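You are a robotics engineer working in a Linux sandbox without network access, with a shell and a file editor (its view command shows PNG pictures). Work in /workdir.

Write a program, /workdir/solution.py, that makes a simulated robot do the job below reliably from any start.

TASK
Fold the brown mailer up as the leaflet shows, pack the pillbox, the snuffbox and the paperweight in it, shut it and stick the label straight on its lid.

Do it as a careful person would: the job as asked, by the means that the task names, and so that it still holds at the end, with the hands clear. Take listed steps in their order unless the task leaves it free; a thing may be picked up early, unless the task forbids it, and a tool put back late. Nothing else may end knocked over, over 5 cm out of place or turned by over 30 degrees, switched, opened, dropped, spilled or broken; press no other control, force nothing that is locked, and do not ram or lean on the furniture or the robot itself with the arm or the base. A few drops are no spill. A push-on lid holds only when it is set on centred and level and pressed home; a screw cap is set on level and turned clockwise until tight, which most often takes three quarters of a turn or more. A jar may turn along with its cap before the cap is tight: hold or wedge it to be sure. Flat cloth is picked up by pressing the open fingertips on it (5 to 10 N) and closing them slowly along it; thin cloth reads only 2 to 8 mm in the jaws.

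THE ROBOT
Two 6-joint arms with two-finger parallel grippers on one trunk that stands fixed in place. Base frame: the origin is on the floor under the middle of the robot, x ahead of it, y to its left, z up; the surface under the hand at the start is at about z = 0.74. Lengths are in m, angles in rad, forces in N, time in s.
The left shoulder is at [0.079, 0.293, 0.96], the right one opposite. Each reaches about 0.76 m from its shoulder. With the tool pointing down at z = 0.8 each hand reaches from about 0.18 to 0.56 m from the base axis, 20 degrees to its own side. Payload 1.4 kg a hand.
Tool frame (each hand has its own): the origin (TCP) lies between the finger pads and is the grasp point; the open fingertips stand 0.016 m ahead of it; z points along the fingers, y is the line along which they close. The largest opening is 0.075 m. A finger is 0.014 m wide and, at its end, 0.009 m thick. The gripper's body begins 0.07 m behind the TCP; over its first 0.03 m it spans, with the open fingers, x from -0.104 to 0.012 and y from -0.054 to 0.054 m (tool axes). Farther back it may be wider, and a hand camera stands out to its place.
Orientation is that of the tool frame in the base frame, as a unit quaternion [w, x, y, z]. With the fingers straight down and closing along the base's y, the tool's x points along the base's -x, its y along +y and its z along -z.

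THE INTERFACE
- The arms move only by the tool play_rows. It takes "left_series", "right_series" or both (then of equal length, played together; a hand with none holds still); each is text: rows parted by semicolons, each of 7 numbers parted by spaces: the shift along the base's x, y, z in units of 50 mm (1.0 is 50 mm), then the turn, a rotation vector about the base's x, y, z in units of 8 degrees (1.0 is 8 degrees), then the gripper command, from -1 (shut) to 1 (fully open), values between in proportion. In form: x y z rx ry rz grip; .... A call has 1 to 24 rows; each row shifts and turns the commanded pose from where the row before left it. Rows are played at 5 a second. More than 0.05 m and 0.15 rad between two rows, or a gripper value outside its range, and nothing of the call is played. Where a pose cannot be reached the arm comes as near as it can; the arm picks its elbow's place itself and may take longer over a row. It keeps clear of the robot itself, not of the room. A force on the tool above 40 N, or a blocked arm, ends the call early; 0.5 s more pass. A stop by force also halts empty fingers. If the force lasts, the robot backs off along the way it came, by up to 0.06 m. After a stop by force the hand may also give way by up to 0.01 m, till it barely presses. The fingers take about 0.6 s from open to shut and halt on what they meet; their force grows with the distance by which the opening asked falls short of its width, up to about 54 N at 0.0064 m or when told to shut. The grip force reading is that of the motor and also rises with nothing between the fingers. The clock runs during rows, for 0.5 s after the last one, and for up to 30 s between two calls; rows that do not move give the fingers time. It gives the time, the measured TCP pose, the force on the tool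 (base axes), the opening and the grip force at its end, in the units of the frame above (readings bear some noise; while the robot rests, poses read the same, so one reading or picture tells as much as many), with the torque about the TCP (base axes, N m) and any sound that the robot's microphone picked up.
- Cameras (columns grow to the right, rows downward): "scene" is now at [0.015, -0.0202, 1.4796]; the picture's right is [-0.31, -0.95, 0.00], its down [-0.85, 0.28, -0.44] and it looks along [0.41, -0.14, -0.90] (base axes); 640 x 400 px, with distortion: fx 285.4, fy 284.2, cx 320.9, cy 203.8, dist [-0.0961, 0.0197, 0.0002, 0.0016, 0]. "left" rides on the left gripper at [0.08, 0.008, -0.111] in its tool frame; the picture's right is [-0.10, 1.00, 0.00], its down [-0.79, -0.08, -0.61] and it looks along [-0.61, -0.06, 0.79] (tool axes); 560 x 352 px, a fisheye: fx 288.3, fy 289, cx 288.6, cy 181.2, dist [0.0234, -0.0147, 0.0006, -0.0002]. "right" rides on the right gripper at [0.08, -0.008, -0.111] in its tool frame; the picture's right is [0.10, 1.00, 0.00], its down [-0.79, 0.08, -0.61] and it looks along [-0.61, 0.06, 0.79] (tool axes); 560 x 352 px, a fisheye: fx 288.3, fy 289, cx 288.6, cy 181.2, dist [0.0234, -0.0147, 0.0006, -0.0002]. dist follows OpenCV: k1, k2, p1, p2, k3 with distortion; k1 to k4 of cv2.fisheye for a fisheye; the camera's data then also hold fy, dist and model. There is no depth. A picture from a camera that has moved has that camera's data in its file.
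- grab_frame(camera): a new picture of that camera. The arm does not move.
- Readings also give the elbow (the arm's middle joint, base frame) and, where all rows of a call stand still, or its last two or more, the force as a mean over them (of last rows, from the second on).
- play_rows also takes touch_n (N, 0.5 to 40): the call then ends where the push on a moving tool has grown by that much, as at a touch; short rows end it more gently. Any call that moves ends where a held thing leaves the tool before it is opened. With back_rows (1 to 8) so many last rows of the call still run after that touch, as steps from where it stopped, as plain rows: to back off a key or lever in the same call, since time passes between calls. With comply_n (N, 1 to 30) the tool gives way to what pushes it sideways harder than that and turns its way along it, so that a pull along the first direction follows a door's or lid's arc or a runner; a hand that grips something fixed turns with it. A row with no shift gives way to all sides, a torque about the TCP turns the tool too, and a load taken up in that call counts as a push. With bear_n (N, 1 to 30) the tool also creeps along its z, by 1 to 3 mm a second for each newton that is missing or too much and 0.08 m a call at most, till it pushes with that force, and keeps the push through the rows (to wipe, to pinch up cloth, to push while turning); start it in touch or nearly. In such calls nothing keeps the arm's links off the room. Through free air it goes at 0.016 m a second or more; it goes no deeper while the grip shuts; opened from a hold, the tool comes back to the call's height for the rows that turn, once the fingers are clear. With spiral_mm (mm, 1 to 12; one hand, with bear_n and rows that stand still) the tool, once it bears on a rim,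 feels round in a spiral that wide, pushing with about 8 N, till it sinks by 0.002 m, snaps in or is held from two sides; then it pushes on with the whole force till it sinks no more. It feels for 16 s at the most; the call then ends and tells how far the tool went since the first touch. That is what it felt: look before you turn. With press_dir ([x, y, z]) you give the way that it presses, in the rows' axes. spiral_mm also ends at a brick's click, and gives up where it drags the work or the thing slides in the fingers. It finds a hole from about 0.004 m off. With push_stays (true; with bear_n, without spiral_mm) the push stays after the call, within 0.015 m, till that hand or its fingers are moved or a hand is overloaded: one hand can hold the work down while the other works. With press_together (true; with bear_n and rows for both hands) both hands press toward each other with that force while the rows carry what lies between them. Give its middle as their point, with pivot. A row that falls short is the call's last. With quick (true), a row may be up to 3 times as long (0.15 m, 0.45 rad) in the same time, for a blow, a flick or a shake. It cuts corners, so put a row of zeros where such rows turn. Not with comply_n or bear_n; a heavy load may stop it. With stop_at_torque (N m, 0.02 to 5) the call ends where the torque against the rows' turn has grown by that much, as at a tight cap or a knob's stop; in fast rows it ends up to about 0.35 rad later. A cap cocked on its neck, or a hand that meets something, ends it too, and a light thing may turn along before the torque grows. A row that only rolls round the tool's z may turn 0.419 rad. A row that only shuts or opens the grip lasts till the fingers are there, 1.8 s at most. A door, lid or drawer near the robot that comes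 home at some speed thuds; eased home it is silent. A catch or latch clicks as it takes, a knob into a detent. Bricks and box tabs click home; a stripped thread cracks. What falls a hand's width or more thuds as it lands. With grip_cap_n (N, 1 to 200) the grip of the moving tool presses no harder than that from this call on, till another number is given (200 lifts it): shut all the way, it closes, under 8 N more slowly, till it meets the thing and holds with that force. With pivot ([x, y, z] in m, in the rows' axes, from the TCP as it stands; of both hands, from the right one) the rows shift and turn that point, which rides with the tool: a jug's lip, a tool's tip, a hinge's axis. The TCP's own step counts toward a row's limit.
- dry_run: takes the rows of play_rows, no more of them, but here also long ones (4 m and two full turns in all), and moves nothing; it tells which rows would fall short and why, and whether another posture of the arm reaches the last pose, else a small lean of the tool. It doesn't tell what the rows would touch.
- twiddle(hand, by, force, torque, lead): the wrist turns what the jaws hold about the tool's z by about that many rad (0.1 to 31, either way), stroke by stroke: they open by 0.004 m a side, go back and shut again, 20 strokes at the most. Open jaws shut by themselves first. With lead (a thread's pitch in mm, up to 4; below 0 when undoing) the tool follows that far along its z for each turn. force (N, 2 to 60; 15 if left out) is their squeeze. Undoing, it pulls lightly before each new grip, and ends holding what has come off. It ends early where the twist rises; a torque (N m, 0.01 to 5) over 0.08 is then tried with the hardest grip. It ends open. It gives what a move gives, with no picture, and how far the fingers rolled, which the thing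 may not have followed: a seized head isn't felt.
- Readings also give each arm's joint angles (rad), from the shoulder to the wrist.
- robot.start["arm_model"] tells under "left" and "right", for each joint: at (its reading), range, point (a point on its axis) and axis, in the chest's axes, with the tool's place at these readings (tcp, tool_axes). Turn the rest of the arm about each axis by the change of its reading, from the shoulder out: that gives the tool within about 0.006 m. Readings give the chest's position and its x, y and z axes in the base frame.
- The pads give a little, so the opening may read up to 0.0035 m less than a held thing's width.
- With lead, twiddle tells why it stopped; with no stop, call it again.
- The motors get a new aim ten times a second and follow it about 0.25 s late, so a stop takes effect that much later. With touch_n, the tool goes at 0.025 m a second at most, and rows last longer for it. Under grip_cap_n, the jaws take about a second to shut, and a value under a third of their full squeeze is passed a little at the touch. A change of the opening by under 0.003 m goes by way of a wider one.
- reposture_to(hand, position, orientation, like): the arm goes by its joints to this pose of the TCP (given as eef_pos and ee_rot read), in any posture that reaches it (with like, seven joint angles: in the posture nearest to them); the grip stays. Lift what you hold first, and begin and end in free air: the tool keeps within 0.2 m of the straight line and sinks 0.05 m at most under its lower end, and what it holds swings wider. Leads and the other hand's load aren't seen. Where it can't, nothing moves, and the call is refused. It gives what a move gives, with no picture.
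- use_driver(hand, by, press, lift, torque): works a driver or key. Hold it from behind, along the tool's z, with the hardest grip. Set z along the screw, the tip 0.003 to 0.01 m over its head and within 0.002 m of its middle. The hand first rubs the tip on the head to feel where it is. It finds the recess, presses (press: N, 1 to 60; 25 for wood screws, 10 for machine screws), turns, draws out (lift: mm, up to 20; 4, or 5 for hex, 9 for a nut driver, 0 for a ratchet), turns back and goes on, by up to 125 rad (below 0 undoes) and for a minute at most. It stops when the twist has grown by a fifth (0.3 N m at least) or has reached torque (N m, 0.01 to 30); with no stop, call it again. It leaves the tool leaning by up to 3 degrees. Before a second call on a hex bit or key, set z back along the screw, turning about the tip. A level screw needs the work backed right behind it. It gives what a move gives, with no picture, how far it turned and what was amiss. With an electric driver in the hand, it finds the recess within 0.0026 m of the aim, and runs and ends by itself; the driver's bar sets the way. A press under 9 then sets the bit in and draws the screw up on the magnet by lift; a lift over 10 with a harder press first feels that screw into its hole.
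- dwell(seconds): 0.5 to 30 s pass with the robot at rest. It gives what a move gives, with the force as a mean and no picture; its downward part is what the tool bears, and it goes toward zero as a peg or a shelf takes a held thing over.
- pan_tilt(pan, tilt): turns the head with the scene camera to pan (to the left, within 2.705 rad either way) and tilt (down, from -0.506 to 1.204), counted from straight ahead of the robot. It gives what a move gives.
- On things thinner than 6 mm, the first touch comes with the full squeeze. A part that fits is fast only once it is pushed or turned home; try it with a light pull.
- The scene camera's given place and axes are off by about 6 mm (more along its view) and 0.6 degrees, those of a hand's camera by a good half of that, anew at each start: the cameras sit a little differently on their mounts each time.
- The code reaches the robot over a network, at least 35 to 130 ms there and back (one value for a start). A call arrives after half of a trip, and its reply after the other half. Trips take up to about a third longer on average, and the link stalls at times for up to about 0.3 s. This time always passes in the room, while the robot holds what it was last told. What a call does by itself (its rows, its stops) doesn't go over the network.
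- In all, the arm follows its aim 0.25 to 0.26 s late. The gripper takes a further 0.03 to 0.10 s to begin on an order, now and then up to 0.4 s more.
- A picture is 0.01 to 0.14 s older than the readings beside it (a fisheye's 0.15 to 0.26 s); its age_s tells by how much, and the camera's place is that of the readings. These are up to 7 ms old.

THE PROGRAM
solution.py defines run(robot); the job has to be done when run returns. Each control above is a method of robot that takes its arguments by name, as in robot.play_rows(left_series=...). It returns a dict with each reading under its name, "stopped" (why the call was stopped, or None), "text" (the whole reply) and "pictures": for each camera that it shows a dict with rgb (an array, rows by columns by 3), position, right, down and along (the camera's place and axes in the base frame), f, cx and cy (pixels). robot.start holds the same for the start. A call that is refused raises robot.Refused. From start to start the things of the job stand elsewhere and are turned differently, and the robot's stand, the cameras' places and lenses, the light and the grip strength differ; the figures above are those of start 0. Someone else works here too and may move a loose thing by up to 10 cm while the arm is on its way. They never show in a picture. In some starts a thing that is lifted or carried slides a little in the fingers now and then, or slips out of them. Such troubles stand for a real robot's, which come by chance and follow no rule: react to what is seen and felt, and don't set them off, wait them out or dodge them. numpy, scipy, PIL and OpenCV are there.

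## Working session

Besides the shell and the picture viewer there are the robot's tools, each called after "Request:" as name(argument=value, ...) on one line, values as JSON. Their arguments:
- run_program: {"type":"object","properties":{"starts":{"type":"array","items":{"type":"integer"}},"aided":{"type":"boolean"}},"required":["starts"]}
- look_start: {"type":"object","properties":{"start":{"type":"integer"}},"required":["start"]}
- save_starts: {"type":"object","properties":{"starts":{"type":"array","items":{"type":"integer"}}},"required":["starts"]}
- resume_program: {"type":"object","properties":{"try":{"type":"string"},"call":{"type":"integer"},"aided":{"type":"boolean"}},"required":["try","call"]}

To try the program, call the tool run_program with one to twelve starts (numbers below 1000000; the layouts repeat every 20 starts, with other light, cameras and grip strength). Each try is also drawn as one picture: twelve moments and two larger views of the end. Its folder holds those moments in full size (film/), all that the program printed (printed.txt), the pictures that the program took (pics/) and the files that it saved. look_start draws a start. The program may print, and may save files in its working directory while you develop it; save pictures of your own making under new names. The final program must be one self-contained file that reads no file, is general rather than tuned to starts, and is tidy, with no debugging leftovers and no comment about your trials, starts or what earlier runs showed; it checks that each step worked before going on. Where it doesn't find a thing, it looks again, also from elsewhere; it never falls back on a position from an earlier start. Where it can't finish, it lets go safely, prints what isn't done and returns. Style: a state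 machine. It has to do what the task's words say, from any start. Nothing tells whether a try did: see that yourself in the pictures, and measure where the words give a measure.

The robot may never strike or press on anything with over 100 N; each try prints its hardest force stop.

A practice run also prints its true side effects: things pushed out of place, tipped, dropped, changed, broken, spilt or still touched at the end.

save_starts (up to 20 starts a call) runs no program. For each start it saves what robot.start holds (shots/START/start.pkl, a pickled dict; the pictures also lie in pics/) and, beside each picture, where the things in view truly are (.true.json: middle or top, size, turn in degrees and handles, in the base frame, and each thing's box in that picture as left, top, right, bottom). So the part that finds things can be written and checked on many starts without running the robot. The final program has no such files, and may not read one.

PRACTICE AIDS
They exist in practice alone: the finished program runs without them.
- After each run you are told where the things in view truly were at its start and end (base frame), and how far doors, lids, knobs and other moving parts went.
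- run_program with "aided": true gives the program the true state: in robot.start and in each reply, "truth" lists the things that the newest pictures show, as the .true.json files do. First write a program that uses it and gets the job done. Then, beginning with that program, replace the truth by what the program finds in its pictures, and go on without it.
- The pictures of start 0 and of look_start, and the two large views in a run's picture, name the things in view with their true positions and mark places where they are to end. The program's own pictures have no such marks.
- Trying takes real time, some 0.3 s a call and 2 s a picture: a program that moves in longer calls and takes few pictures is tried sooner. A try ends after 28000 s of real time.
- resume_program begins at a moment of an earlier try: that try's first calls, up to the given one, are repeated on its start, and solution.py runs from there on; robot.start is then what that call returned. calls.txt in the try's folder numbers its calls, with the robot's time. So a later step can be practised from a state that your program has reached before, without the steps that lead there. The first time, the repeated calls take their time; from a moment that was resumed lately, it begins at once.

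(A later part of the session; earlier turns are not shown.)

```bash
cd /workdir && cat src/a_base.py src/b_rig.py
```

```text
"""Fold a roll-end mailer, pack three things in it, shut it and label it."""
from collections import namedtuple

import cv2
import numpy as np
from scipy.ndimage import gaussian_filter, map_coordinates
from scipy.optimize import least_squares
from scipy.spatial.transform import Rotation

TABLE_Z = 0.74
MM = 0.001
HANDS = ('left', 'right')
SIDE = {'left': 1, 'right': -1}
OTHER = {'left': 'right', 'right': 'left'}
EX, EY, EZ = np.eye(3)


class Failure(Exception):
    """A step that could not be done."""


# ---------------------------------------------------------------- geometry

def unit(v):
    v = np.asarray(v, float)
    return v / np.linalg.norm(v, axis=-1, keepdims=True)


def turn(vector):
    """Rotation matrix of a rotation vector."""
    return cv2.Rodrigues(np.asarray(vector, float))[0]


def turn_vector(matrix):
    return Rotation.from_matrix(matrix).as_rotvec()


def about(axis, degrees):
    return turn(np.asarray(axis, float) * np.radians(degrees))


def sind(degrees):
    return np.sin(np.radians(degrees))


def cosd(degrees):
    return np.cos(np.radians(degrees))


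def wrap(degrees, period=360.0):
    return (degrees + period / 2) % period - period / 2


class Pose:
    """A rigid placement: position p and axes R (columns)."""

    def __init__(self, p=(0, 0, 0), R=np.eye(3)):
        self.p = np.array(p, float)
        self.R = np.array(R, float)

    @classmethod
    def level(cls, x, y, yaw, z=TABLE_Z):
        return cls((x, y, z), about(EZ, yaw))

    @property
    def yaw(self):
        return float(np.degrees(np.arctan2(self.R[1, 0], self.R[0, 0])))

    def __mul__(self, other):
        return Pose(self.p + self.R @ other.p, self.R @ other.R)

    def inverse(self):
        return Pose(-self.R.T @ self.p, self.R.T)

    def apply(self, points):
        return np.asarray(points, float) @ self.R.T + self.p

    def local(self, points):
        return (np.asarray(points, float) - self.p) @ self.R

    def nudged(self, step):
        """Shifted by step[:3] and turned by step[3:], both in the outer axes."""
        return Pose(self.p + step[:3], turn(step[3:6]) @ self.R)

    def shifted(self, shift):
        return Pose(self.p + shift, self.R)

    def step_to(self, other):
        return np.r_[other.p - self.p, turn_vector(other.R @ self.R.T)]


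DOWN = np.diag([-1.0, 1.0, -1.0])


def attitude(yaw=0.0, lean=0.0, towards=0.0):
    """Tool axes: fingers down, turned by yaw, then the hand leaned over towards a bearing."""
    return about((-sind(towards), cosd(towards), 0), lean) @ about(EZ, yaw) @ DOWN


# -------------------------------------------------------------------- arms

JOINTS = [0, 1, 3, 4, 5, 6]
TIP = Pose((0, 0, 0.016))
OPENING = 0.075
LINK_MASS = np.array([1.3, 1.0, 0.5, 0.4, 0.7])
JOINT_FLEX = np.array([0, 0.0005, 0, 0.009, 0.004, 0])
JOINT_PLAY = np.array([0, 0, 0, 0.0011, 0.002, 0.0008])
ERROR_SPREAD = np.r_[[0.015] * 3, [0.015] * 3, 0.02, 0.015, 0.015, 0.07, 0.035, 0.035, [0.001] * 3, [0.005] * 3]


class Arm:
    """One arm's kinematics, as read and as it really is. All poses are those of the fingertips."""

    def __init__(self, hand, start):
        model, chest = start['arm_model'][hand], np.array(start['chest position'])
        self.hand = hand
        self.home = np.array(model['at'])[JOINTS]
        self.limits = np.array(model['range'])[JOINTS]
        self.points = np.array(model['point'])[JOINTS] + chest
        self.axes = unit(np.array(model['axis'])[JOINTS])
        axes = Rotation.from_matrix(np.array(model['tool_axes']).T).as_matrix()
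        self.home_tip = Pose(np.array(model['tcp']) + chest, axes) * TIP
        self.given_mount = self.home_tip.inverse() * picture_pose(start['pictures'][hand])
        self.mount = self.given_mount
        self.errors = np.zeros(len(ERROR_SPREAD))
        self.sightings = []

    def chain(self, q):
        """Tip pose, joint points and joint axes of the ideal arm."""
        R, t = np.eye(3), np.zeros(3)
        points, axes = np.empty((6, 3)), np.empty((6, 3))
        for j in range(6):
            points[j], axes[j] = R @ self.points[j] + t, R @ self.axes[j]
            R = R @ turn(self.axes[j] * (q[j] - self.home[j]))
            t = points[j] - R @ self.points[j]
        return Pose(t, R) * self.home_tip, points, axes

    def read_pose(self, q):
        return self.chain(q)[0]

    def sag(self, q):
        """How far the joints give under the arm's own weight."""
        tip, points, axes = self.chain(q)
        centres = np.vstack([(points[1:-1] + points[2:]) / 2, tip.apply((-0.04, 0, -0.126))])
        torque = np.zeros(6)
        for j in range(1, 6):
            lever = LINK_MASS[j - 1:] @ (centres[j - 1:] - points[j])
            torque[j] = 9.81 * (axes[j, 1] * lever[0] - axes[j, 0] * lever[1])
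        return JOINT_FLEX * torque + JOINT_PLAY * np.tanh(torque / 0.05)

    def true_pose(self, q, errors=None, sag=None):
        e = self.errors if errors is None else errors
        tilt = turn(e[3:6])
        base = Pose(e[:3] + self.points[0] - tilt @ self.points[0], tilt)
        sag = self.sag(q) if sag is None else sag
        return base * self.read_pose(q + e[6:12] + sag) * Pose(e[12:15], turn(e[15:18]))

    def solve(self, goal, q, true=True, margin=0.02):
        """Joint readings that put the tip at the goal, and what is left over (m)."""
        q = np.array(q, float)
        weight = np.array([1, 1, 1, 0.15, 0.15, 0.15])
        for _ in range(40):
            tip, points, axes = self.chain(q)
            miss = (self.true_pose(q) if true else tip).step_to(goal) * weight
            if np.linalg.norm(miss) < 2e-5:
                break
            J = np.vstack([np.cross(axes, tip.p - points).T, 0.15 * axes.T])
            step = np.linalg.solve(J.T @ J + 1e-5 * np.eye(6), J.T @ miss)
            step *= min(1.0, 0.4 / np.abs(step).max())
            q = np.clip(q + step, self.limits[:, 0] + margin, self.limits[:, 1] - margin)
        return q, float(np.linalg.norm(miss))

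    def calibrate(self):
        """Fit the arm's errors to all camera poses that were measured so far."""
        sags = [self.sag(q) for q, _, _ in self.sightings]

        def residuals(errors):
            parts = [errors / ERROR_SPREAD]
            for (q, camera, weight), sag in zip(self.sightings, sags):
                parts.append(weight @ camera.step_to(self.true_pose(q, errors, sag) * self.mount))
            return np.concatenate(parts)

        fit = least_squares(residuals, self.errors, x_scale=ERROR_SPREAD, max_nfev=8)
        self.errors = fit.x
        return np.sqrt(np.mean(fit.fun[len(ERROR_SPREAD):].reshape(-1, 6) ** 2, axis=1))


# ----------------------------------------------------------------- cameras

def picture_pose(picture):
    axes = np.array([picture['right'], picture['down'], picture['along']]).T
    return Pose(picture['position'], Rotation.from_matrix(axes).as_matrix())


class View:
    """A picture with its lens and the pose of its camera."""

    def __init__(self, picture, pose, name):
        self.rgb = np.asarray(picture['rgb'])
        self.height, self.width = self.rgb.shape[:2]
        self.focal = np.array([picture['f'], picture.get('fy', picture['f'])], float)
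        self.centre = np.array([picture['cx'], picture['cy']], float) - 0.5
        self.dist = np.array(picture.get('dist', np.zeros(5)), float)
        self.fisheye = picture.get('model') == 'fisheye'
        self.pose, self.name = pose, name
        self.hidden = np.zeros((self.height, self.width), bool)
        smooth = gaussian_filter(self.rgb.astype(np.float32), (0.5, 0.5, 0))
        self.light = smooth.sum(axis=2) + 12
        self.warmth = smooth[..., 0] - smooth[..., 1]
        self.red = self.warmth / self.light
        self.yellow = (smooth[..., 1] - smooth[..., 2]) / self.light
        self.card = (self.red > 0.025) & (self.red < 0.17) & (self.yellow > 0.03) & (self.yellow < 0.2)
        self.table = (self.red < -0.05) & (self.yellow < 0.13)

    def project(self, points, pose=None):
        X = (pose or self.pose).local(points)
        d = self.dist
        if self.fisheye:
            r = np.hypot(X[..., 0], X[..., 1]) + 1e-12
            angle = np.arctan2(r, X[..., 2])
            a2 = angle * angle
            xy = X[..., :2] * (angle * (1 + a2 * (d[0] + a2 * (d[1] + a2 * (d[2] + a2 * d[3])))) / r)[..., None]
        else:
            z = np.maximum(X[..., 2], 1e-3)
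            a, b = X[..., 0] / z, X[..., 1] / z
            r2 = np.minimum(a * a + b * b, 4)
            k = 1 + r2 * (d[0] + r2 * (d[1] + r2 * d[4]))
            xy = np.stack([a * k + 2 * d[2] * a * b + d[3] * (r2 + 2 * a * a),
                           b * k + d[2] * (r2 + 2 * b * b) + 2 * d[3] * a * b], axis=-1)
        return xy * self.focal + self.centre

    def rays(self, pixels):
        K = np.array([[self.focal[0], 0, self.centre[0]], [0, self.focal[1], self.centre[1]], [0, 0, 1]])
        undistort = cv2.fisheye.undistortPoints if self.fisheye else cv2.undistortPoints
        xy = undistort(np.asarray(pixels, float).reshape(-1, 1, 2), K, self.dist).reshape(-1, 2)
        return unit(np.c_[xy, np.ones(len(xy))]) @ self.pose.R.T

    def on_level(self, pixels, z):
        """Where the rays of these pixels meet the level plane at height z."""
        rays = self.rays(pixels)
        return self.pose.p + rays * ((z - self.pose.p[2]) / rays[:, 2])[:, None]

    def sample(self, image, pixels, outside=0.0):
        return map_coordinates(np.asarray(image, np.float32), [pixels[..., 1], pixels[..., 0]], order=1, cval=outside)

    def normals(self, points, tangents, pose=None):
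        """Pixels of edge points, and the unit normals of their edges in the picture."""
        pixels = self.project(points, pose)
        along = self.project(points + 1e-4 * tangents, pose) - pixels
        along /= np.linalg.norm(along, axis=1, keepdims=True) + 1e-12
        return pixels, np.c_[along[:, 1], -along[:, 0]]


def finger_outline():
    """Points and tangents of the open fingers' outline as a hand's own camera sees it."""
    corner, knee = np.array([5.1, 3.5, 0]), np.array([7.1, 5.6, -21])
    edges = [(corner, knee, np.linspace(0.2, 0.9, 12)),
             (corner * (1, 0, 1), corner, np.linspace(0.35, 0.65, 4)),
             (np.array([-29.4, 0, -34]), np.array([-8, 0, -4]), np.linspace(0, 1, 12))]
    points = np.vstack([a + t[:, None] * (b - a) for a, b, t in edges]) * MM + (0, OPENING / 2, 0)
    tangents = np.vstack([np.tile(unit(b - a), (len(t), 1)) for a, b, t in edges])
    return np.vstack([points, points * (1, -1, 1)]), np.vstack([tangents, tangents * (-1, 1, -1)])


def fit_mount(views, given):
    """The camera's real place on its hand, from where the dark open fingers show in its pictures."""
    view = views[0]
    contrast = np.mean([v.rgb.mean(axis=2) + 2.0 * np.ptp(v.rgb, axis=2) for v in views], axis=0)
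    contrast = gaussian_filter(contrast, 0.6)
    points, tangents = finger_outline()
    _, normals = view.normals(points, tangents, given)

    def score(step):
        pixels = view.project(points, given.nudged(step))
        rise = view.sample(contrast, pixels + 2 * normals) - view.sample(contrast, pixels - 2 * normals)
        return np.clip(rise, -30, 30).sum()

    step = max((np.r_[given.R @ (a, b, c) * MM, 0, 0, 0] for a in np.arange(-9, 9.1, 1)
                for b in np.arange(-9, 9.1, 1.5) for c in np.arange(-15, 15.1, 3)), key=score)
    spread = np.r_[[0.004] * 3, [0.005] * 3]
    for reach in (4, 3, 2):
        pixels, normals = view.normals(points, tangents, given.nudged(step))
        offsets = np.arange(-reach - 1, reach + 1.01, 0.25)
        profile = view.sample(contrast, pixels[:, None] + offsets[:, None] * normals[:, None])
        rise = profile[:, 8:] - profile[:, :-8]
        found = pixels + normals * offsets[rise.argmax(axis=1) + 4][:, None]
        weight = (rise.max(axis=1) > 8) / 0.7
        step = least_squares(
            lambda s: np.r_[((view.project(points, given.nudged(s)) - found) * normals).sum(axis=1) * weight, s / spread],
            step, loss='soft_l1', x_scale=spread).x
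    return given.nudged(step)


# ------------------------------------------------------------------ motion

ROW_TIME = 0.2
ROWS_PER_CALL = 24
JOINT_STIFFNESS = np.array([80, 80, 80, 10, 14, 10.0])
JOINT_DRAG = np.array([0.004, 0.005, 0.004, 0.005, 0.005, 0.004])
NO_PUSH = np.zeros(3)

Leg = namedtuple('Leg', 'pose gap push', defaults=(None, None))
Row = namedtuple('Row', 'joints gap push')


class Rig:
    """Moves the two hands through true poses and takes pictures with true camera poses.

    The joints are soft, so a wanted push is turned into a command that lies beyond the wanted place.
    """

    def __init__(self, robot):
        self.robot = robot
        self.reply = robot.start
        self.arms = {hand: Arm(hand, robot.start) for hand in HANDS}
        self.row = {hand: Row(self.arms[hand].home, OPENING, NO_PUSH) for hand in HANDS}
        self.command = {hand: self.arms[hand].home for hand in HANDS}
        self.heading = {hand: np.zeros(6) for hand in HANDS}
        self.scene_error = Pose()

    def joints(self, hand):
        arm = self.arms[hand]
        w, x, y, z = self.reply[hand + '_ee_rot']
        tip = Pose(self.reply[hand + '_eef_pos'], Rotation.from_quat([x, y, z, w]).as_matrix()) * TIP
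        return arm.solve(tip, np.array(self.reply[hand + '_joint angles'])[JOINTS], true=False, margin=-0.1)[0]

    def tip(self, hand):
        """Where the fingertips are."""
        return self.arms[hand].true_pose(self.joints(hand))

    def aimed(self, hand):
        """Where the fingertips are meant to be."""
        return self.arms[hand].true_pose(self.row[hand].joints)

    def opening(self, hand):
        return self.reply[hand + '_finger_gap']

    def line(self, hand, legs, speed=0.08, spin=35.0, after=None):
        """Rows along straight legs, each a Pose or a Leg."""
        arm, last, rows = self.arms[hand], after or self.row[hand], []
        here = arm.true_pose(last.joints)
        for leg in legs:
            goal, gap, push = leg if isinstance(leg, Leg) else Leg(leg)
            goal = goal or here
            gap = last.gap if gap is None else gap
            push = last.push if push is None else np.asarray(push, float)
            step, q = here.step_to(goal), last.joints
            seconds = max(np.linalg.norm(step[:3]) / speed, np.degrees(np.linalg.norm(step[3:])) / spin,
                          np.linalg.norm(push - last.push) / 20)
            count = max(1, int(np.ceil(seconds / ROW_TIME - 1e-6)))
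            for share in np.arange(1, count + 1) / count:
                q, miss = arm.solve(here.nudged(step * share), q)
                if miss > 0.002:
                    raise Failure(f'the {hand} hand cannot reach {goal.p.round(3)}')
                rows.append(Row(q, last.gap + (gap - last.gap) * share, last.push + (push - last.push) * share))
            here, last = goal, rows[-1]
        return rows

    def swing(self, hand, goal, gap=None, after=None):
        """Rows that take the hand to the goal by turning all joints evenly."""
        arm, before = self.arms[hand], after or self.row[hand]
        first = before.joints
        last, miss = arm.solve(goal, first)
        if miss > 0.002:
            last, miss = arm.solve(goal, arm.home)
        if miss > 0.002:
            raise Failure(f'the {hand} hand cannot reach {goal.p.round(3)}')
        poses = [arm.read_pose(first + (last - first) * t) for t in np.linspace(0, 1, 9)]
        steps = np.array([a.step_to(b) for a, b in zip(poses, poses[1:])]) * 8
        count = int(max(np.linalg.norm(steps[:, :3], axis=1).max() / 0.035,
                        np.linalg.norm(steps[:, 3:], axis=1).max() / 0.12)) + 1
        gap = before.gap if gap is None else gap
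        return [Row(first + (last - first) * k / count, gap, NO_PUSH) for k in range(1, count + 1)]

    def steps(self, hand, rows):
        """The rows as steps of the commanded tool pose, each with its gripper command."""
        arm, steps = self.arms[hand], []
        for row in rows:
            tip, points, axes = arm.chain(row.joints)
            self.heading[hand] = np.clip(self.heading[hand] + (row.joints - self.row[hand].joints) / 0.003, -1, 1)
            command = row.joints + np.cross(axes, tip.p - points) @ row.push / JOINT_STIFFNESS
            command = command + self.heading[hand] * JOINT_DRAG
            here, there = (arm.read_pose(q) * TIP.inverse() for q in (self.command[hand], command))
            steps.append(np.r_[here.step_to(there), np.clip(2 * row.gap / OPENING - 1, -1, 1)])
            self.row[hand], self.command[hand] = row, command
        return np.array(steps)

    def play(self, rows, **options):
        """Play {hand: rows} together. Tells whether all of them were played."""
        length = max(len(r) for r in rows.values())
        steps = np.array([self.steps(hand, r + [r[-1]] * (length - len(r))) for hand, r in rows.items()])
        size = np.maximum(np.linalg.norm(steps[..., :3], axis=2) / 0.048, np.linalg.norm(steps[..., 3:6], axis=2) / 0.145)
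        parts = size.max(axis=0).astype(int) + 1
        steps[..., :6] /= parts[:, None] * np.repeat([0.05, np.radians(8)], 3)
        steps = np.repeat(steps, parts, axis=1)
        for first in range(0, steps.shape[1], ROWS_PER_CALL):
            series = {hand + '_series': '; '.join(' '.join(f'{n:.5f}' for n in step) for step in part)
                      for hand, part in zip(rows, steps[:, first:first + ROWS_PER_CALL])}
            self.reply = self.robot.play_rows(**series, **options)
            if self.reply['stopped'] or 'short' in self.reply['text']:
                for hand in rows:
                    self.command[hand] = self.joints(hand)
                    self.row[hand] = Row(self.command[hand], self.row[hand].gap, NO_PUSH)
                return False
        return True

    def move(self, hand, legs, speed=0.08, spin=35.0, **options):
        return self.play({hand: self.line(hand, legs, speed, spin)}, **options)

    def grip(self, hand, gap, **options):
        return self.play({hand: [self.row[hand]._replace(gap=gap)]}, **options)

    def look(self, camera):
        picture = self.robot.grab_frame(camera=camera)['pictures'][camera]
        given = picture_pose(picture)
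        if camera == 'scene':
            return View(picture, given * self.scene_error, camera)
        arm = self.arms[camera]
        q = arm.solve(given * arm.given_mount.inverse(), self.joints(camera), true=False, margin=-0.1)[0]
        view = View(picture, arm.true_pose(q) * arm.mount, camera)
        view.joints = q
        return view
```

```bash
cd /workdir && cat src/c0_model.py src/c_blank.py src/d_calib.py
```

```text
# -------------------------------------------------------------- the mailer

# The mailer's frame lies under the middle of its floor: u towards the lid, v to the left, z up.
CARD = 2.8
WALL_U, LID_U, TUCK_U = 51.5, 106.1, 206.1
EAR_V, WING_V, OUTER_V, TOP_V, INNER_V, TIP_V = 94.9, 87.0, 98.4, 153.3, 160.1, 213.9

Panel = namedtuple('Panel', 'parent hinge axis outline')


def make_panels():
    """Each panel as it lies in the flat blank (mm); a positive angle folds it up."""
    def mirrored(half):
        return half + [(u, -v) for u, v in half[::-1]]

    panels = {
        'floor': (None, (0, 0), EX, mirrored([(WALL_U, OUTER_V), (-WALL_U, OUTER_V)])),
        'front': ('floor', (-WALL_U, 0), EY, mirrored([(-WALL_U, EAR_V), (-106.7, EAR_V)])),
        'back': ('floor', (WALL_U, 0), -EY, mirrored([(LID_U, EAR_V), (WALL_U, EAR_V)])),
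        'lid': ('back', (LID_U, 0), -EY, mirrored([(TUCK_U, WING_V), (LID_U, WING_V)])),
        'tuck': ('lid', (TUCK_U, 0), -EY, mirrored([(256.2, 61), (250, 77), (235, 82.9), (TUCK_U, 82.9)]))}
    ear = [(104.5, EAR_V), (103.6, 118.7), (88.6, 142.9), (55, 142.9), (55, EAR_V)]
    sided = {
        'front ear': ('front', EAR_V, [(-u, v) for u, v in ear[::-1]]),
        'back ear': ('back', EAR_V, ear),
        'wing': ('lid', WING_V, [(200, WING_V), (184.5, 133.6), (152.3, 133.6), (132.4, 121.2), (116, 105), (108.5, WING_V)]),
        'outer': ('floor', OUTER_V, [(52.9, OUTER_V), (52.9, TOP_V), (-52.9, TOP_V), (-52.9, OUTER_V)]),
        'top': ('outer', TOP_V, [(49, TOP_V), (49, INNER_V), (-49, INNER_V), (-49, TOP_V)]),
        'inner': ('top', INNER_V, [(48.9, INNER_V), (46.3, TIP_V), (-46.3, TIP_V), (-48.9, INNER_V)])}
    for hand, side in SIDE.items():
        for name, (parent, hinge, outline) in sided.items():
            parent = f'{hand} {parent}' if parent in sided else parent
            panels[f'{hand} {name}'] = (parent, (0, side * hinge), side * EX, [(u, side * v) for u, v in outline[::side]])
    return {name: Panel(parent, np.r_[hinge, CARD / 2] * MM, axis, np.c_[outline, [CARD / 2] * len(outline)] * MM)
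            for name, (parent, hinge, axis, outline) in panels.items()}


PANELS = make_panels()


def panel_poses(box, angles):
    """For each panel, the placement that takes it from the flat blank to where it is."""
    poses = {None: box}
    for name, panel in PANELS.items():
        R = about(panel.axis, angles.get(name, 0.0))
        poses[name] = poses[panel.parent] * Pose(panel.hinge - R @ panel.hinge, R)
    del poses[None]
    return poses


# ---------------------------------------------------------- the flat blank


BLANK_EDGES = [[(256.2, 0), (256.2, 61)], [(235, 82.9), (211, 82.9)],
               [(198.9, 91), (184.5, 133.6), (152.3, 133.6), (132.4, 121.2)],
               [(104.5, 99), (103.6, 118.7), (88.6, 142.9), (58, 142.9)],
               [(48.9, 158), (46.3, 213.9), (13, 213.9)], [(-13, 213.9), (-46.3, 213.9), (-48.9, 158)],
               [(-58, 142.9), (-88.6, 142.9), (-103.6, 118.7), (-104.5, 99)], [(-106.7, 93), (-106.7, 13)]]
BLANK_HALF = [(256, 68), (242, 83), (207, 85), (199, 88), (184, 134), (152, 134), (108, 96), (104, 119), (89, 143),
              (53, 143), (49, 154), (46, 214), (-46, 214), (-49, 154), (-53, 143), (-89, 143), (-104, 119), (-107, 95)]
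BLANK_SHAPE = np.array(BLANK_HALF + [(u, -v) for u, v in BLANK_HALF[::-1]]) * MM


def blank_outline():
    """Points along the blank's cut edges, with their outward directions."""
    points, outward = [], []
    for chain in BLANK_EDGES:
        chain = np.array(chain, float)
        for a, b in zip(chain, chain[1:]):
            count, along = int(np.linalg.norm(b - a) / 4), unit(b - a)
            for t in (np.arange(count) + 0.5) / count:
                u, v = a + t * (b - a)
                points += [(u, v, 0), (u, -v, 0)]
                outward += [(along[1], -along[0], 0), (along[1], along[0], 0)]
    return np.array(points) * MM, np.array(outward)


def search_blank(view, around, reach, yaws):
    """The level pose near `around` at which the blank's shape fits the picture best, and how well."""
    cell, half = 0.003, 0.29
    size = int(2 * half / cell)
    ticks = np.arange(-reach - half, reach + half, cell)
    grid = np.stack([*np.meshgrid(around.p[0] + ticks, around.p[1] + ticks), np.full((len(ticks),) * 2, TABLE_Z)], -1)
    evidence = view.sample(view.card * 1.0 - view.table, view.project(grid))
    best = (-np.inf, None)
    for yaw in yaws:
        shape = np.zeros((size, size), np.uint8)
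        corners = (BLANK_SHAPE @ about(EZ, yaw)[:2, :2].T + half) / cell
        cv2.fillPoly(shape, [np.round(corners * 8).astype(np.int32)], 1, shift=3)
        rim = cv2.dilate(shape, np.ones((17, 17), np.uint8))
        scores = cv2.matchTemplate(evidence, 2.0 * shape.astype(np.float32) - rim, cv2.TM_CCORR) / rim.sum()
        _, score, _, (column, row) = cv2.minMaxLoc(scores)
        if score > best[0]:
            best = score, Pose.level(around.p[0] - reach + column * cell, around.p[1] - reach + row * cell, yaw)
    return best[1], best[0]


def card_edges(view, pixels, normals, reach):
    """Along each normal, the offset at which card gives way to table, and whether it does."""
    offsets = np.arange(-reach - 4, reach + 4.1, 0.5)
    spots = pixels[:, None] + offsets[:, None] * normals[:, None]
    warmth, red = view.sample(view.warmth, spots, np.nan), view.sample(view.red, spots, np.nan)
    fits = (red[:, :-12] > 0.025) & (red[:, :-12] < 0.17) & (red[:, 12:] < -0.05)
    strength = np.where(fits, warmth[:, 4:-8] - warmth[:, 8:-4] - 0.3 * np.abs(offsets[6:-6]), -np.inf)
    first = np.nan_to_num(strength, nan=-np.inf).argmax(axis=1)
    window = np.take_along_axis(warmth, first[:, None] + np.arange(13), axis=1)
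    share = (window - window[:, -1:]) / np.maximum(window[:, :1] - window[:, -1:], 1)
    found = offsets[first] + 0.5 * (share.sum(axis=1) - 0.5)
    return found, fits.any(axis=1) & np.isfinite(found)


def camera_from_blank(view, blank, camera, reaches=(12, 8, 5, 3, 3), spread=(0.02, 0.06)):
    """The camera's pose by the flat blank's outline, with the weight matrix of that measure."""
    points, outward = blank_outline()
    points, outward = blank.apply(points), outward @ blank.R.T
    facing = ((camera.p - points) * outward).sum(axis=1) > 0
    points[:, 2] += np.where(facing, 0.5 * MM, 2.1 * MM)
    step, spread = np.zeros(6), np.repeat(spread, 3)
    for reach in reaches:
        pose = camera.nudged(step)
        pixels, normals = view.normals(points, np.cross(outward, EZ), pose)
        normals *= np.sign(((view.project(points + MM * outward, pose) - pixels) * normals).sum(axis=1))[:, None]
        offsets, seen = card_edges(view, pixels, normals, reach)
        if seen.sum() < 70:
            return None, None
        found = (pixels + offsets[:, None] * normals)[seen]

        def residuals(s):
            misses = ((view.project(points[seen], camera.nudged(s)) - found) * normals[seen]).sum(axis=1)
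            return np.r_[misses, s / spread * 0.5]

        fit = least_squares(residuals, step, loss='cauchy', f_scale=reach / 6, x_scale=spread)
        step = fit.x
    if np.median(np.abs(fit.fun[:-6])) > 0.4:
        return None, None
    doubt = np.linalg.inv(fit.jac.T @ fit.jac / 0.25) + np.diag([0.0005] * 3 + [0.001] * 3) ** 2
    return camera.nudged(step), np.linalg.cholesky(np.linalg.inv(doubt)).T


# ------------------------------------------------------------- calibration

PARK = {'left': Pose((0.24, 0.40, 0.97), DOWN), 'right': Pose((0.24, -0.40, 0.97), DOWN)}
CALIBRATION_VIEWS = [(0, 0, 0, 0.30), (45, 25, -90, 0.27), (90, 0, 0, 0.29), (70, 30, 180, 0.25),
                     (0, 30, -90, 0.25), (-60, 30, -120, 0.26), (-70, 10, -90, 0.28), (20, 15, 150, 0.27)]


def looking_at(hand, target, yaw, lean, towards, distance):
    """The tip pose that has the target in its camera's view; angles are given for the right hand."""
    R = attitude(-SIDE[hand] * yaw, lean, -SIDE[hand] * towards)
    return Pose(target - R @ (np.array([-0.42, 0, 0.907]) * distance + (0.08, 0, -0.127)), R)


def calibrate_hand(rig, hand, blank):
    arm, views = rig.arms[hand], []
    target = blank.apply((0.05, 0.04 * SIDE[hand], 0))
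    target[0] = max(target[0], 0.35)
    for spec in CALIBRATION_VIEWS:
        pose = looking_at(hand, target, *spec)
        pose.p[0] = max(pose.p[0], 0.28)
        rig.play({hand: rig.swing(hand, pose, OPENING)})
        rig.grip(hand, OPENING)
        view = rig.look(hand)
        views.append(view)
        seen, _ = search_blank(view, blank, 0.045, blank.yaw + np.arange(-8, 9, 2))
        camera, weight = camera_from_blank(view, blank, blank * seen.inverse() * view.pose)
        if camera is not None:
            print(hand,spec,view.pose.step_to(camera)*1000)
            arm.sightings.append((view.joints, camera, weight))
            arm.calibrate()
    arm.mount = fit_mount(views, arm.given_mount)
    print(arm.given_mount.step_to(arm.mount)*1000, arm.calibrate(), arm.errors*1000)
```

```bash
cd /workdir && cat dev/harness.py dev/e1.py dev/geo.py dev/off.py dev/e0.py dev/build.py
```

```text
# ---- DEV HARNESS
import pickle, os, time, traceback
np.set_printoptions(linewidth=200, suppress=True, precision=1)
class Spy:
    def __init__(s, robot, n=0): s.r=robot; s.start=robot.start; s.Refused=robot.Refused; s.n=n; s.truth={}
    def __getattr__(s, name):
        def call(**k):
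            s.n+=1
            r=getattr(s.r,name)(**k)
            if r.get('truth') and name!='dry_run': s.truth={t['name'].replace('brown mailer ',''):t for t in r['truth']}
            if name=='play_rows':
                ex=[l for l in r['text'].split('\n') if not l.startswith(('left_','right_','clock','chest','head','left joints','right joints','stops so far'))]
                if ex or r['stopped']: print('   [call %d]'%s.n,r['stopped'],ex)
            return r
        return call
def checkpoint(rig, name, **kw):
    robot=rig.robot; rig.robot=None
    rig.reply={k:v for k,v in rig.reply.items() if k!='pictures'}
    pickle.dump(dict(rig=rig.__dict__|{'row':{h:tuple(r) for h,r in rig.row.items()},'arms':{h:a.__dict__|{'sightings':[]} for h,a in rig.arms.items()}},n=robot.n,kw=kw),open(name+'.pkl','wb'))
    rig.robot=robot; print('CHECKPOINT',name,'call',robot.n)
def restore(robot, path):
    d=pickle.load(open(path,'rb')); rig=Rig.__new__(Rig); rig.__dict__.update(d['rig'])
    for h in HANDS:
        a=Arm.__new__(Arm); a.__dict__.update(rig.arms[h]); rig.arms[h]=a
    if hasattr(rig,'aim'):
        rig.row={h:(rig.aim[h],rig.gap[h],NO_PUSH) for h in HANDS}; rig.command=rig.__dict__.pop('aim'); rig.heading={h:np.zeros(6) for h in HANDS}
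    rig.row={h:Row(*r) for h,r in rig.row.items()}
    rig.robot=Spy(robot,d['n']); return rig,d['kw']
def _mkpose(p,R): return Pose(p,R)
import sys, types
_m=types.ModuleType('devmod'); _m._mkpose=_mkpose; _mkpose.__module__='devmod'; sys.modules['devmod']=_m
Pose.__reduce__=lambda s:(_mkpose,(s.p,s.R))
SHORT={'right':'R','left':'L','outer':'o','inner':'i','wall':'','top':'t','front':'F','back':'B','ear':'e','lid':'lid','wing':'w','tuck':'tuck','flap':''}
def angles(rig):
    T=rig.robot.truth
    s=' '.join('%s=%d'%(''.join(SHORT.get(w,w) for w in n.split()),t['now']) for n,t in sorted(T.items()) if 'now' in t and abs(t['now'])>=1)
    m=T.get('brown mailer')
    return s+(' | box %s %d t%d'%((np.array(m['centre'])*1000).astype(int),m['yaw']+90,m['tilt']) if m else '')
def truebox(rig):
    m=rig.robot.truth['brown mailer']; return Pose.level(m['centre'][0],m['centre'][1],m['yaw']+90)
def report(rig,box,tag,hands=HANDS):
    print(tag,*['%s %s F%s'%(h[0],box.local(rig.tip(h).p)*1000,np.array(rig.reply[h+'_wrist_force'])@box.R) for h in hands],'|',angles(rig))
def BP(box,u,v,z,yaw=0,lean=0,towards=0):
    return box*Pose(np.array([u,v,z])*MM,attitude(yaw,lean,towards))
def rep(rig,box,tag,hands=HANDS,look=False):
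    if look: rig.look('scene')
    print(tag,*['%s %s d%s F%s'%(h[0],box.local(rig.tip(h).p)*1000,(rig.aimed(h).p-rig.tip(h).p)@box.R*1000,np.array(rig.reply[h+'_wrist_force'])@box.R) for h in hands],'|',angles(rig))
LOG=[]
def klog(rig):
    for h in HANDS:
        q=rig.joints(h); tip,pts,ax=rig.arms[h].chain(q); tcp=(tip*TIP.inverse()).p
        tau=np.cross(ax,tcp-pts)@np.array(rig.reply[h+'_wrist_force'])+ax@np.array(rig.reply[h+'_torque'])
        LOG.append((h,rig.command[h]-q,tau,rig.heading[h].copy(),q))
    pickle.dump(LOG,open('klog.pkl','wb'))
def FP(box,u,v,z,yaw,lean,towards,y):
    "pose that puts the point (0,y,0) of the tip frame at u,v,z"
    return BP(box,u,v,z,yaw,lean,towards)*Pose((0,-y*MM,0))
def lag(rig,h):
    a=rig.arms[h]; s=a.read_pose(rig.joints(h)).step_to(a.read_pose(rig.command[h])); return 'lag %d mm %d deg'%(np.linalg.norm(s[:3])*1000,np.degrees(np.linalg.norm(s[3:])))
def run(robot):
    rig,kw=restore(robot,'/workdir/runs/007_start16/cal.pkl'); box=kw['box']
    U=-74
    H=lambda u,v,z: BP(box,u,v,z,70,30,285)
    rig.play({'right':rig.swing('right',H(U+15,-10,80),0)})
    rig.move('right',[H(U+15,-10,12),H(U+15,-10,3),Leg(None,push=box.R@(0,0,-20))])
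    def st(tag):
        t=rig.tip('left'); p=box.local(t.p)*1000; klog(rig)
        F=np.array(rig.reply['left_wrist_force'])@box.R; w=rig.robot.truth['left front ear']['now']
        print(tag,'%s T%.1f w%.1f'%(p.round(),F[1]*sind(w)-F[2]*cosd(w),w),lag(rig,'left'))
    R=lambda v,z: BP(box,U,v,z,0,0,0)
    if not rig.play({'left':rig.swing('left',R(155,30),0)}): return
    rig.move('left',[R(155,8),Leg(R(153,0.5),push=(0,0,-1.5)),Leg(R(147,0.5),push=box.R@(0,-5,-2))],0.05); st('push')
    p=box.local(rig.tip('left').p)*1000
    def both(legs):
        r=rig.line('left',legs); l=[rig.row['right']._replace(push=np.r_[-0.7*x.push[:2],-20]) for x in r]
        return rig.play({'left':r,'right':l})
    def arc(th,C=7):
        T=min(0.11*th,2.5); return Leg(R(p[1]-48*(1-cosd(th)),p[2]+48*sind(th)),push=box.R@(0,-C*cosd(th)-T*sind(th),-C*sind(th)+T*cosd(th)))
    both([arc(t) for t in (0,5,10,20,30,40,50)]); st(50)
    both([Leg(None,push=(0,0,0)),R(140,65)]); st('off')
    def face(th,r=38): return BP(box,U,95+r*cosd(th)+8*sind(th),r*sind(th)-4*cosd(th),0,15,90)
    rig.move('left',[R(160,60),R(160,8)])
    checkpoint(rig,'ear',box=box)
    for th,hold in ((130,0),(130,5),(130,10),(130,30),(130,30),(130,30),(155,0),(170,0),(170,10)):
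        both([Leg(face(t,38 if t<100 else 30),push=box.R@(0,-2*sind(t),2*cosd(t))) for t in list(range(20,th,15))+[th]]); w=rig.robot.truth['left front ear']['now']
        if hold: rig.robot.dwell(seconds=hold)
        w2=rig.robot.truth['left front ear']['now']
        both([Leg(face(t,38),push=(0,0,0)) for t in range(th-15,50,-15)]+[R(150,25)]); r0=rig.robot.truth['left front ear']['now']
        print('max',w,w2,'hold',hold,'rest',r0)
    rig.robot.dwell(seconds=30); st('wait')
# offline geometry: hands, arms, box, clearances, drawing
exec(open('/workdir/dev/off.py').read())
from scipy.spatial import ConvexHull
S0=start(16); ARMS={h:Arm(h,S0) for h in HANDS}
def boxpts(x,y,z): return np.array([(a,b,c) for a in x for b in y for c in z],float)
def cyl(cx,r,z0,z1): return np.array([(cx+r*np.cos(a),r*np.sin(a),z) for a in np.arange(8)*np.pi/4 for z in (z0,z1)])
class Piece:
    def __init__(s,pts,step=9):
        s.v=np.array(pts)*MM; h=ConvexHull(s.v); s.eq=np.unique(h.equations.round(6),axis=0); s.tri=h.simplices; s.n=h.equations[:,:3]
        P=[]
        for t in s.tri:
            for a,b in ((0,1),(1,2),(2,0)):
                A,B=s.v[t[a]],s.v[t[b]]; k=int(np.linalg.norm(B-A)/(step*MM))+1
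                P+=list(A+(B-A)*np.linspace(0,1,k+1)[:,None])
        P=np.array(P); _,i=np.unique((P/(step*MM*0.8)).round(),axis=0,return_index=True); s.pts=np.vstack([P[i],s.v])
    def sdf(s,P): return (P@s.eq[:,:3].T+s.eq[:,3]).max(axis=1)
_f1=np.vstack([boxpts((-6,6),(0,7),(0,)),boxpts((-22,7),(0,8),(-21,))]); _f2=np.vstack([boxpts((-22,7),(0,8),(-21,)),boxpts((-72,11),(0,28),(-80,-86))])
FING={s:[Piece(f*(1,s,1),6 if f is _f1 else 9) for f in (_f1,_f2)] for s in (1,-1)}
BODY={'body':Piece(boxpts((-104,12),(-54,54),(-86,-116)),12),'motor':Piece(cyl(-44,33,-116,-170),14),'cam':Piece(boxpts((62,98),(-22,22),(-108,-146)),12),'stalk':Piece(boxpts((-15,65),(-8,8),(-130,-146)),14)}
def hand_pieces(pose,gap):
    out=[(n,pose,p) for n,p in BODY.items()]
    for s in (1,-1):
        for k,p in enumerate(FING[s]): out.append((('tip','finger')[k],pose*Pose((0,s*gap/2,0)),p))
    return out
def links(hand,q):
    _,P,_=ARMS[hand].chain(q); out=[]
    for a,b,r in ((1,2,.042),(2,3,.038),(3,4,.038),(4,5,.035)):
        for t in np.linspace(0,1,7 if a<3 else 3): out.append(np.r_[P[a]+(P[b]-P[a])*t,r])
    return np.array(out)
def _grid(o):
    c=(o[:,:2]*1000).astype(np.float32); lo,hi=c.min(0),c.max(0)
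    G=[(u,v) for u in np.arange(lo[0]+3,hi[0],7) for v in np.arange(lo[1]+3,hi[1],7) if cv2.pointPolygonTest(c,(float(u),float(v)),False)>0]
    for a,b in zip(c,np.roll(c,1,0)): G+=list(a+(b-a)*np.linspace(0,1,int(np.linalg.norm(b-a)/4)+1,endpoint=False)[:,None])
    return np.c_[G,[1.4]*len(G)]*MM
GRID={n:_grid(p.outline) for n,p in PANELS.items()}
class Scene:
    def __init__(s,box,angles):
        s.box,s.angles=box,angles; s.poses=panel_poses(box,angles)
        s.pts=np.vstack([s.poses[n].apply(g) for n,g in GRID.items()]); s.own=np.concatenate([[n]*len(g) for n,g in GRID.items()])
        s.up=s.pts[:,2]>TABLE_Z+0.004
def block_d(P): return np.maximum(P[:,0]-0.15,P[:,2]-0.84)
def clear(hand,pose,gap,scene,touch=(),q=None,other=None):
    "dict of clearances in mm; touch = panels the tips may touch"
    out={}
    q,miss=ARMS[hand].solve(pose,ARMS[hand].home if q is None else q,true=False)
    lim=ARMS[hand].limits; out['reach']=(-miss*1000-5 if miss>1e-3 else np.degrees(np.minimum(q-lim[:,0],lim[:,1]-q).min()),'j%d'%(np.minimum(q-lim[:,0],lim[:,1]-q).argmin()+1))
    pcs=hand_pieces(pose,gap); L=links(hand,q)
    P,own=scene.pts[scene.up],scene.own[scene.up]; free=~np.isin(own,list(touch)); best=(99,'')
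    for n,T,p in pcs:
        sel=free if n=='tip' else slice(None)
        if len(P[sel]):
            d=p.sdf(T.local(P[sel]))*1000-1.4
            if n=='finger': d=d+np.where(free,0,4)
            i=d.argmin(); best=min(best,(d[i],n+'/'+own[sel][i]))
    if len(P):
        d=(np.linalg.norm(P[::3,None]-L[:,:3],axis=2)-L[:,3]).min()*1000; best=min(best,(d,'link'))
    out['card']=best
    out['table']=min(((T.apply(p.v)[:,2].min()-TABLE_Z)*1000,n) for n,T,p in pcs if n not in('tip','finger'))
    out['block']=min(min((block_d(T.apply(p.pts)).min()*1000-12,n) for n,T,p in pcs),((block_d(L[7:,:3])-L[7:,3]).min()*1000-12,'link'))
    if other is not None:
        oh,opose,ogap,oq=other; opcs=hand_pieces(opose,ogap); OL=links(oh,oq); OP=np.vstack([T.apply(p.pts) for n,T,p in opcs]); MP=np.vstack([T.apply(p.pts) for n,T,p in pcs])
        b=min((p.sdf(T.local(OP)).min()*1000,n) for n,T,p in pcs)
        b=min(b,((np.linalg.norm(L[:,None,:3]-OL[:,:3],axis=2)-L[:,None,3]-OL[:,3]).min()*1000,'links'))
        b=min(b,((np.linalg.norm(OP[::2,None]-L[:,:3],axis=2)-L[:,3]).min()*1000,'link'),((np.linalg.norm(MP[::2,None]-OL[:,:3],axis=2)-OL[:,3]).min()*1000,'olink'))
        out['other']=(b[0]-15,b[1])
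    return out,q
def fmt(c): return ' '.join('%s %d(%s)'%(k,v[0],v[1]) for k,v in c.items())
def draw(scene,hands,az,el,size=420,scale=850,centre=None):
    d=np.array([cosd(el)*cosd(az),cosd(el)*sind(az),-sind(el)]); r=np.array([sind(az),-cosd(az),0]); dn=np.cross(d,r)
    c=scene.box.apply((0.02,0,0.08)) if centre is None else centre
    im=np.full((size,size,3),235,np.uint8); zb=np.full((size,size),1e9)
    def tri(V,col):
        X=np.c_[(V-c)@r*scale+size/2,(V-c)@dn*scale+size/2]; Z=(V-c)@d
        m=np.zeros((size,size),np.uint8); cv2.fillPoly(m,[np.round(X).astype(np.int32)],1); yy,xx=np.nonzero(m)
        if not len(xx): return
        k=np.linalg.lstsq(np.c_[X,np.ones(len(X))],Z,rcond=None)[0]; z=np.clip(k[0]*xx+k[1]*yy+k[2],Z.min(),Z.max()); ok=z<zb[yy,xx]
        zb[yy[ok],xx[ok]]=z[ok]; im[yy[ok],xx[ok]]=col
    tri(np.array([(0.17,-.5,.739),(0.7,-.5,.739),(0.7,.5,.739),(0.17,.5,.739)]),(150,190,180))
    for i,(n,p) in enumerate(PANELS.items()):
        T=scene.poses[n]; tri(T.apply(p.outline),np.array([225,180,110])*(0.6+0.3*abs(T.R[:,2]@unit((0.3,0.5,0.8)))+0.04*(i%3)))
    for h,pose,gap,q in hands:
        col=np.array((90,90,220) if h=='left' else (220,80,80))
        for n,T,p in hand_pieces(pose,gap):
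            for t,nn in zip(p.tri,p.n):
                if (T.R@nn)@d<0: tri(T.apply(p.v[t]),col*(0.45+0.55*abs((T.R@nn)@unit((0.3,0.5,0.8)))))
        P=ARMS[h].chain(q)[1]; X=np.c_[(P-c)@r*scale+size/2,(P-c)@dn*scale+size/2]; cv2.polylines(im,[X.astype(np.int32)],False,col.tolist(),2)
    return im
def sheet(frames,name='/workdir/v/geo.png',views=((0,30),(90,3),(0,89))):
    cv2.imwrite(name,np.vstack([np.hstack([draw(s,h,*v,size=330,scale=680) for s,h in frames]) for v in views])[...,::-1])
# offline: load src + harness, and a start
import glob,pickle,sys
exec(''.join(open(p).read() for p in sorted(glob.glob('/workdir/src/*.py'))+['/workdir/dev/harness.py']))
def start(n): return pickle.load(open('/workdir/shots/%d/start.pkl'%n,'rb'))
import json
def things(n):
    d=json.load(open('/workdir/shots/%d/pics/000_scene.true.json'%n))
    if not isinstance(d,list): d=[v for v in d.values() if isinstance(v,list) and v and isinstance(v[0],dict)][0]
    return {t['name']:t for t in d}
def run(robot):
    rig=Rig(Spy(robot))
    rig.play({h:rig.swing(h,PARK[h]) for h in HANDS})
    v=rig.look('scene')
    blank=truebox(rig)
    for h in HANDS:
        calibrate_hand(rig,h,blank)
        rig.play({h:rig.swing(h,PARK[h])})
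    v=rig.look('scene')
    cam,_=camera_from_blank(v,blank,v.pose,(8,5,3,3),(0.006,0.01))
    rig.scene_error=v.pose.inverse()*cam
    checkpoint(rig,'cal',box=blank)
    print(os.listdir('/workdir'))
import sys,glob
parts=sorted(glob.glob('/workdir/src/*.py'))+sys.argv[1:]
open('/workdir/solution.py','w').write(''.join(open(p).read() for p in parts))
compile(open('/workdir/solution.py').read(),'solution.py','exec')
```

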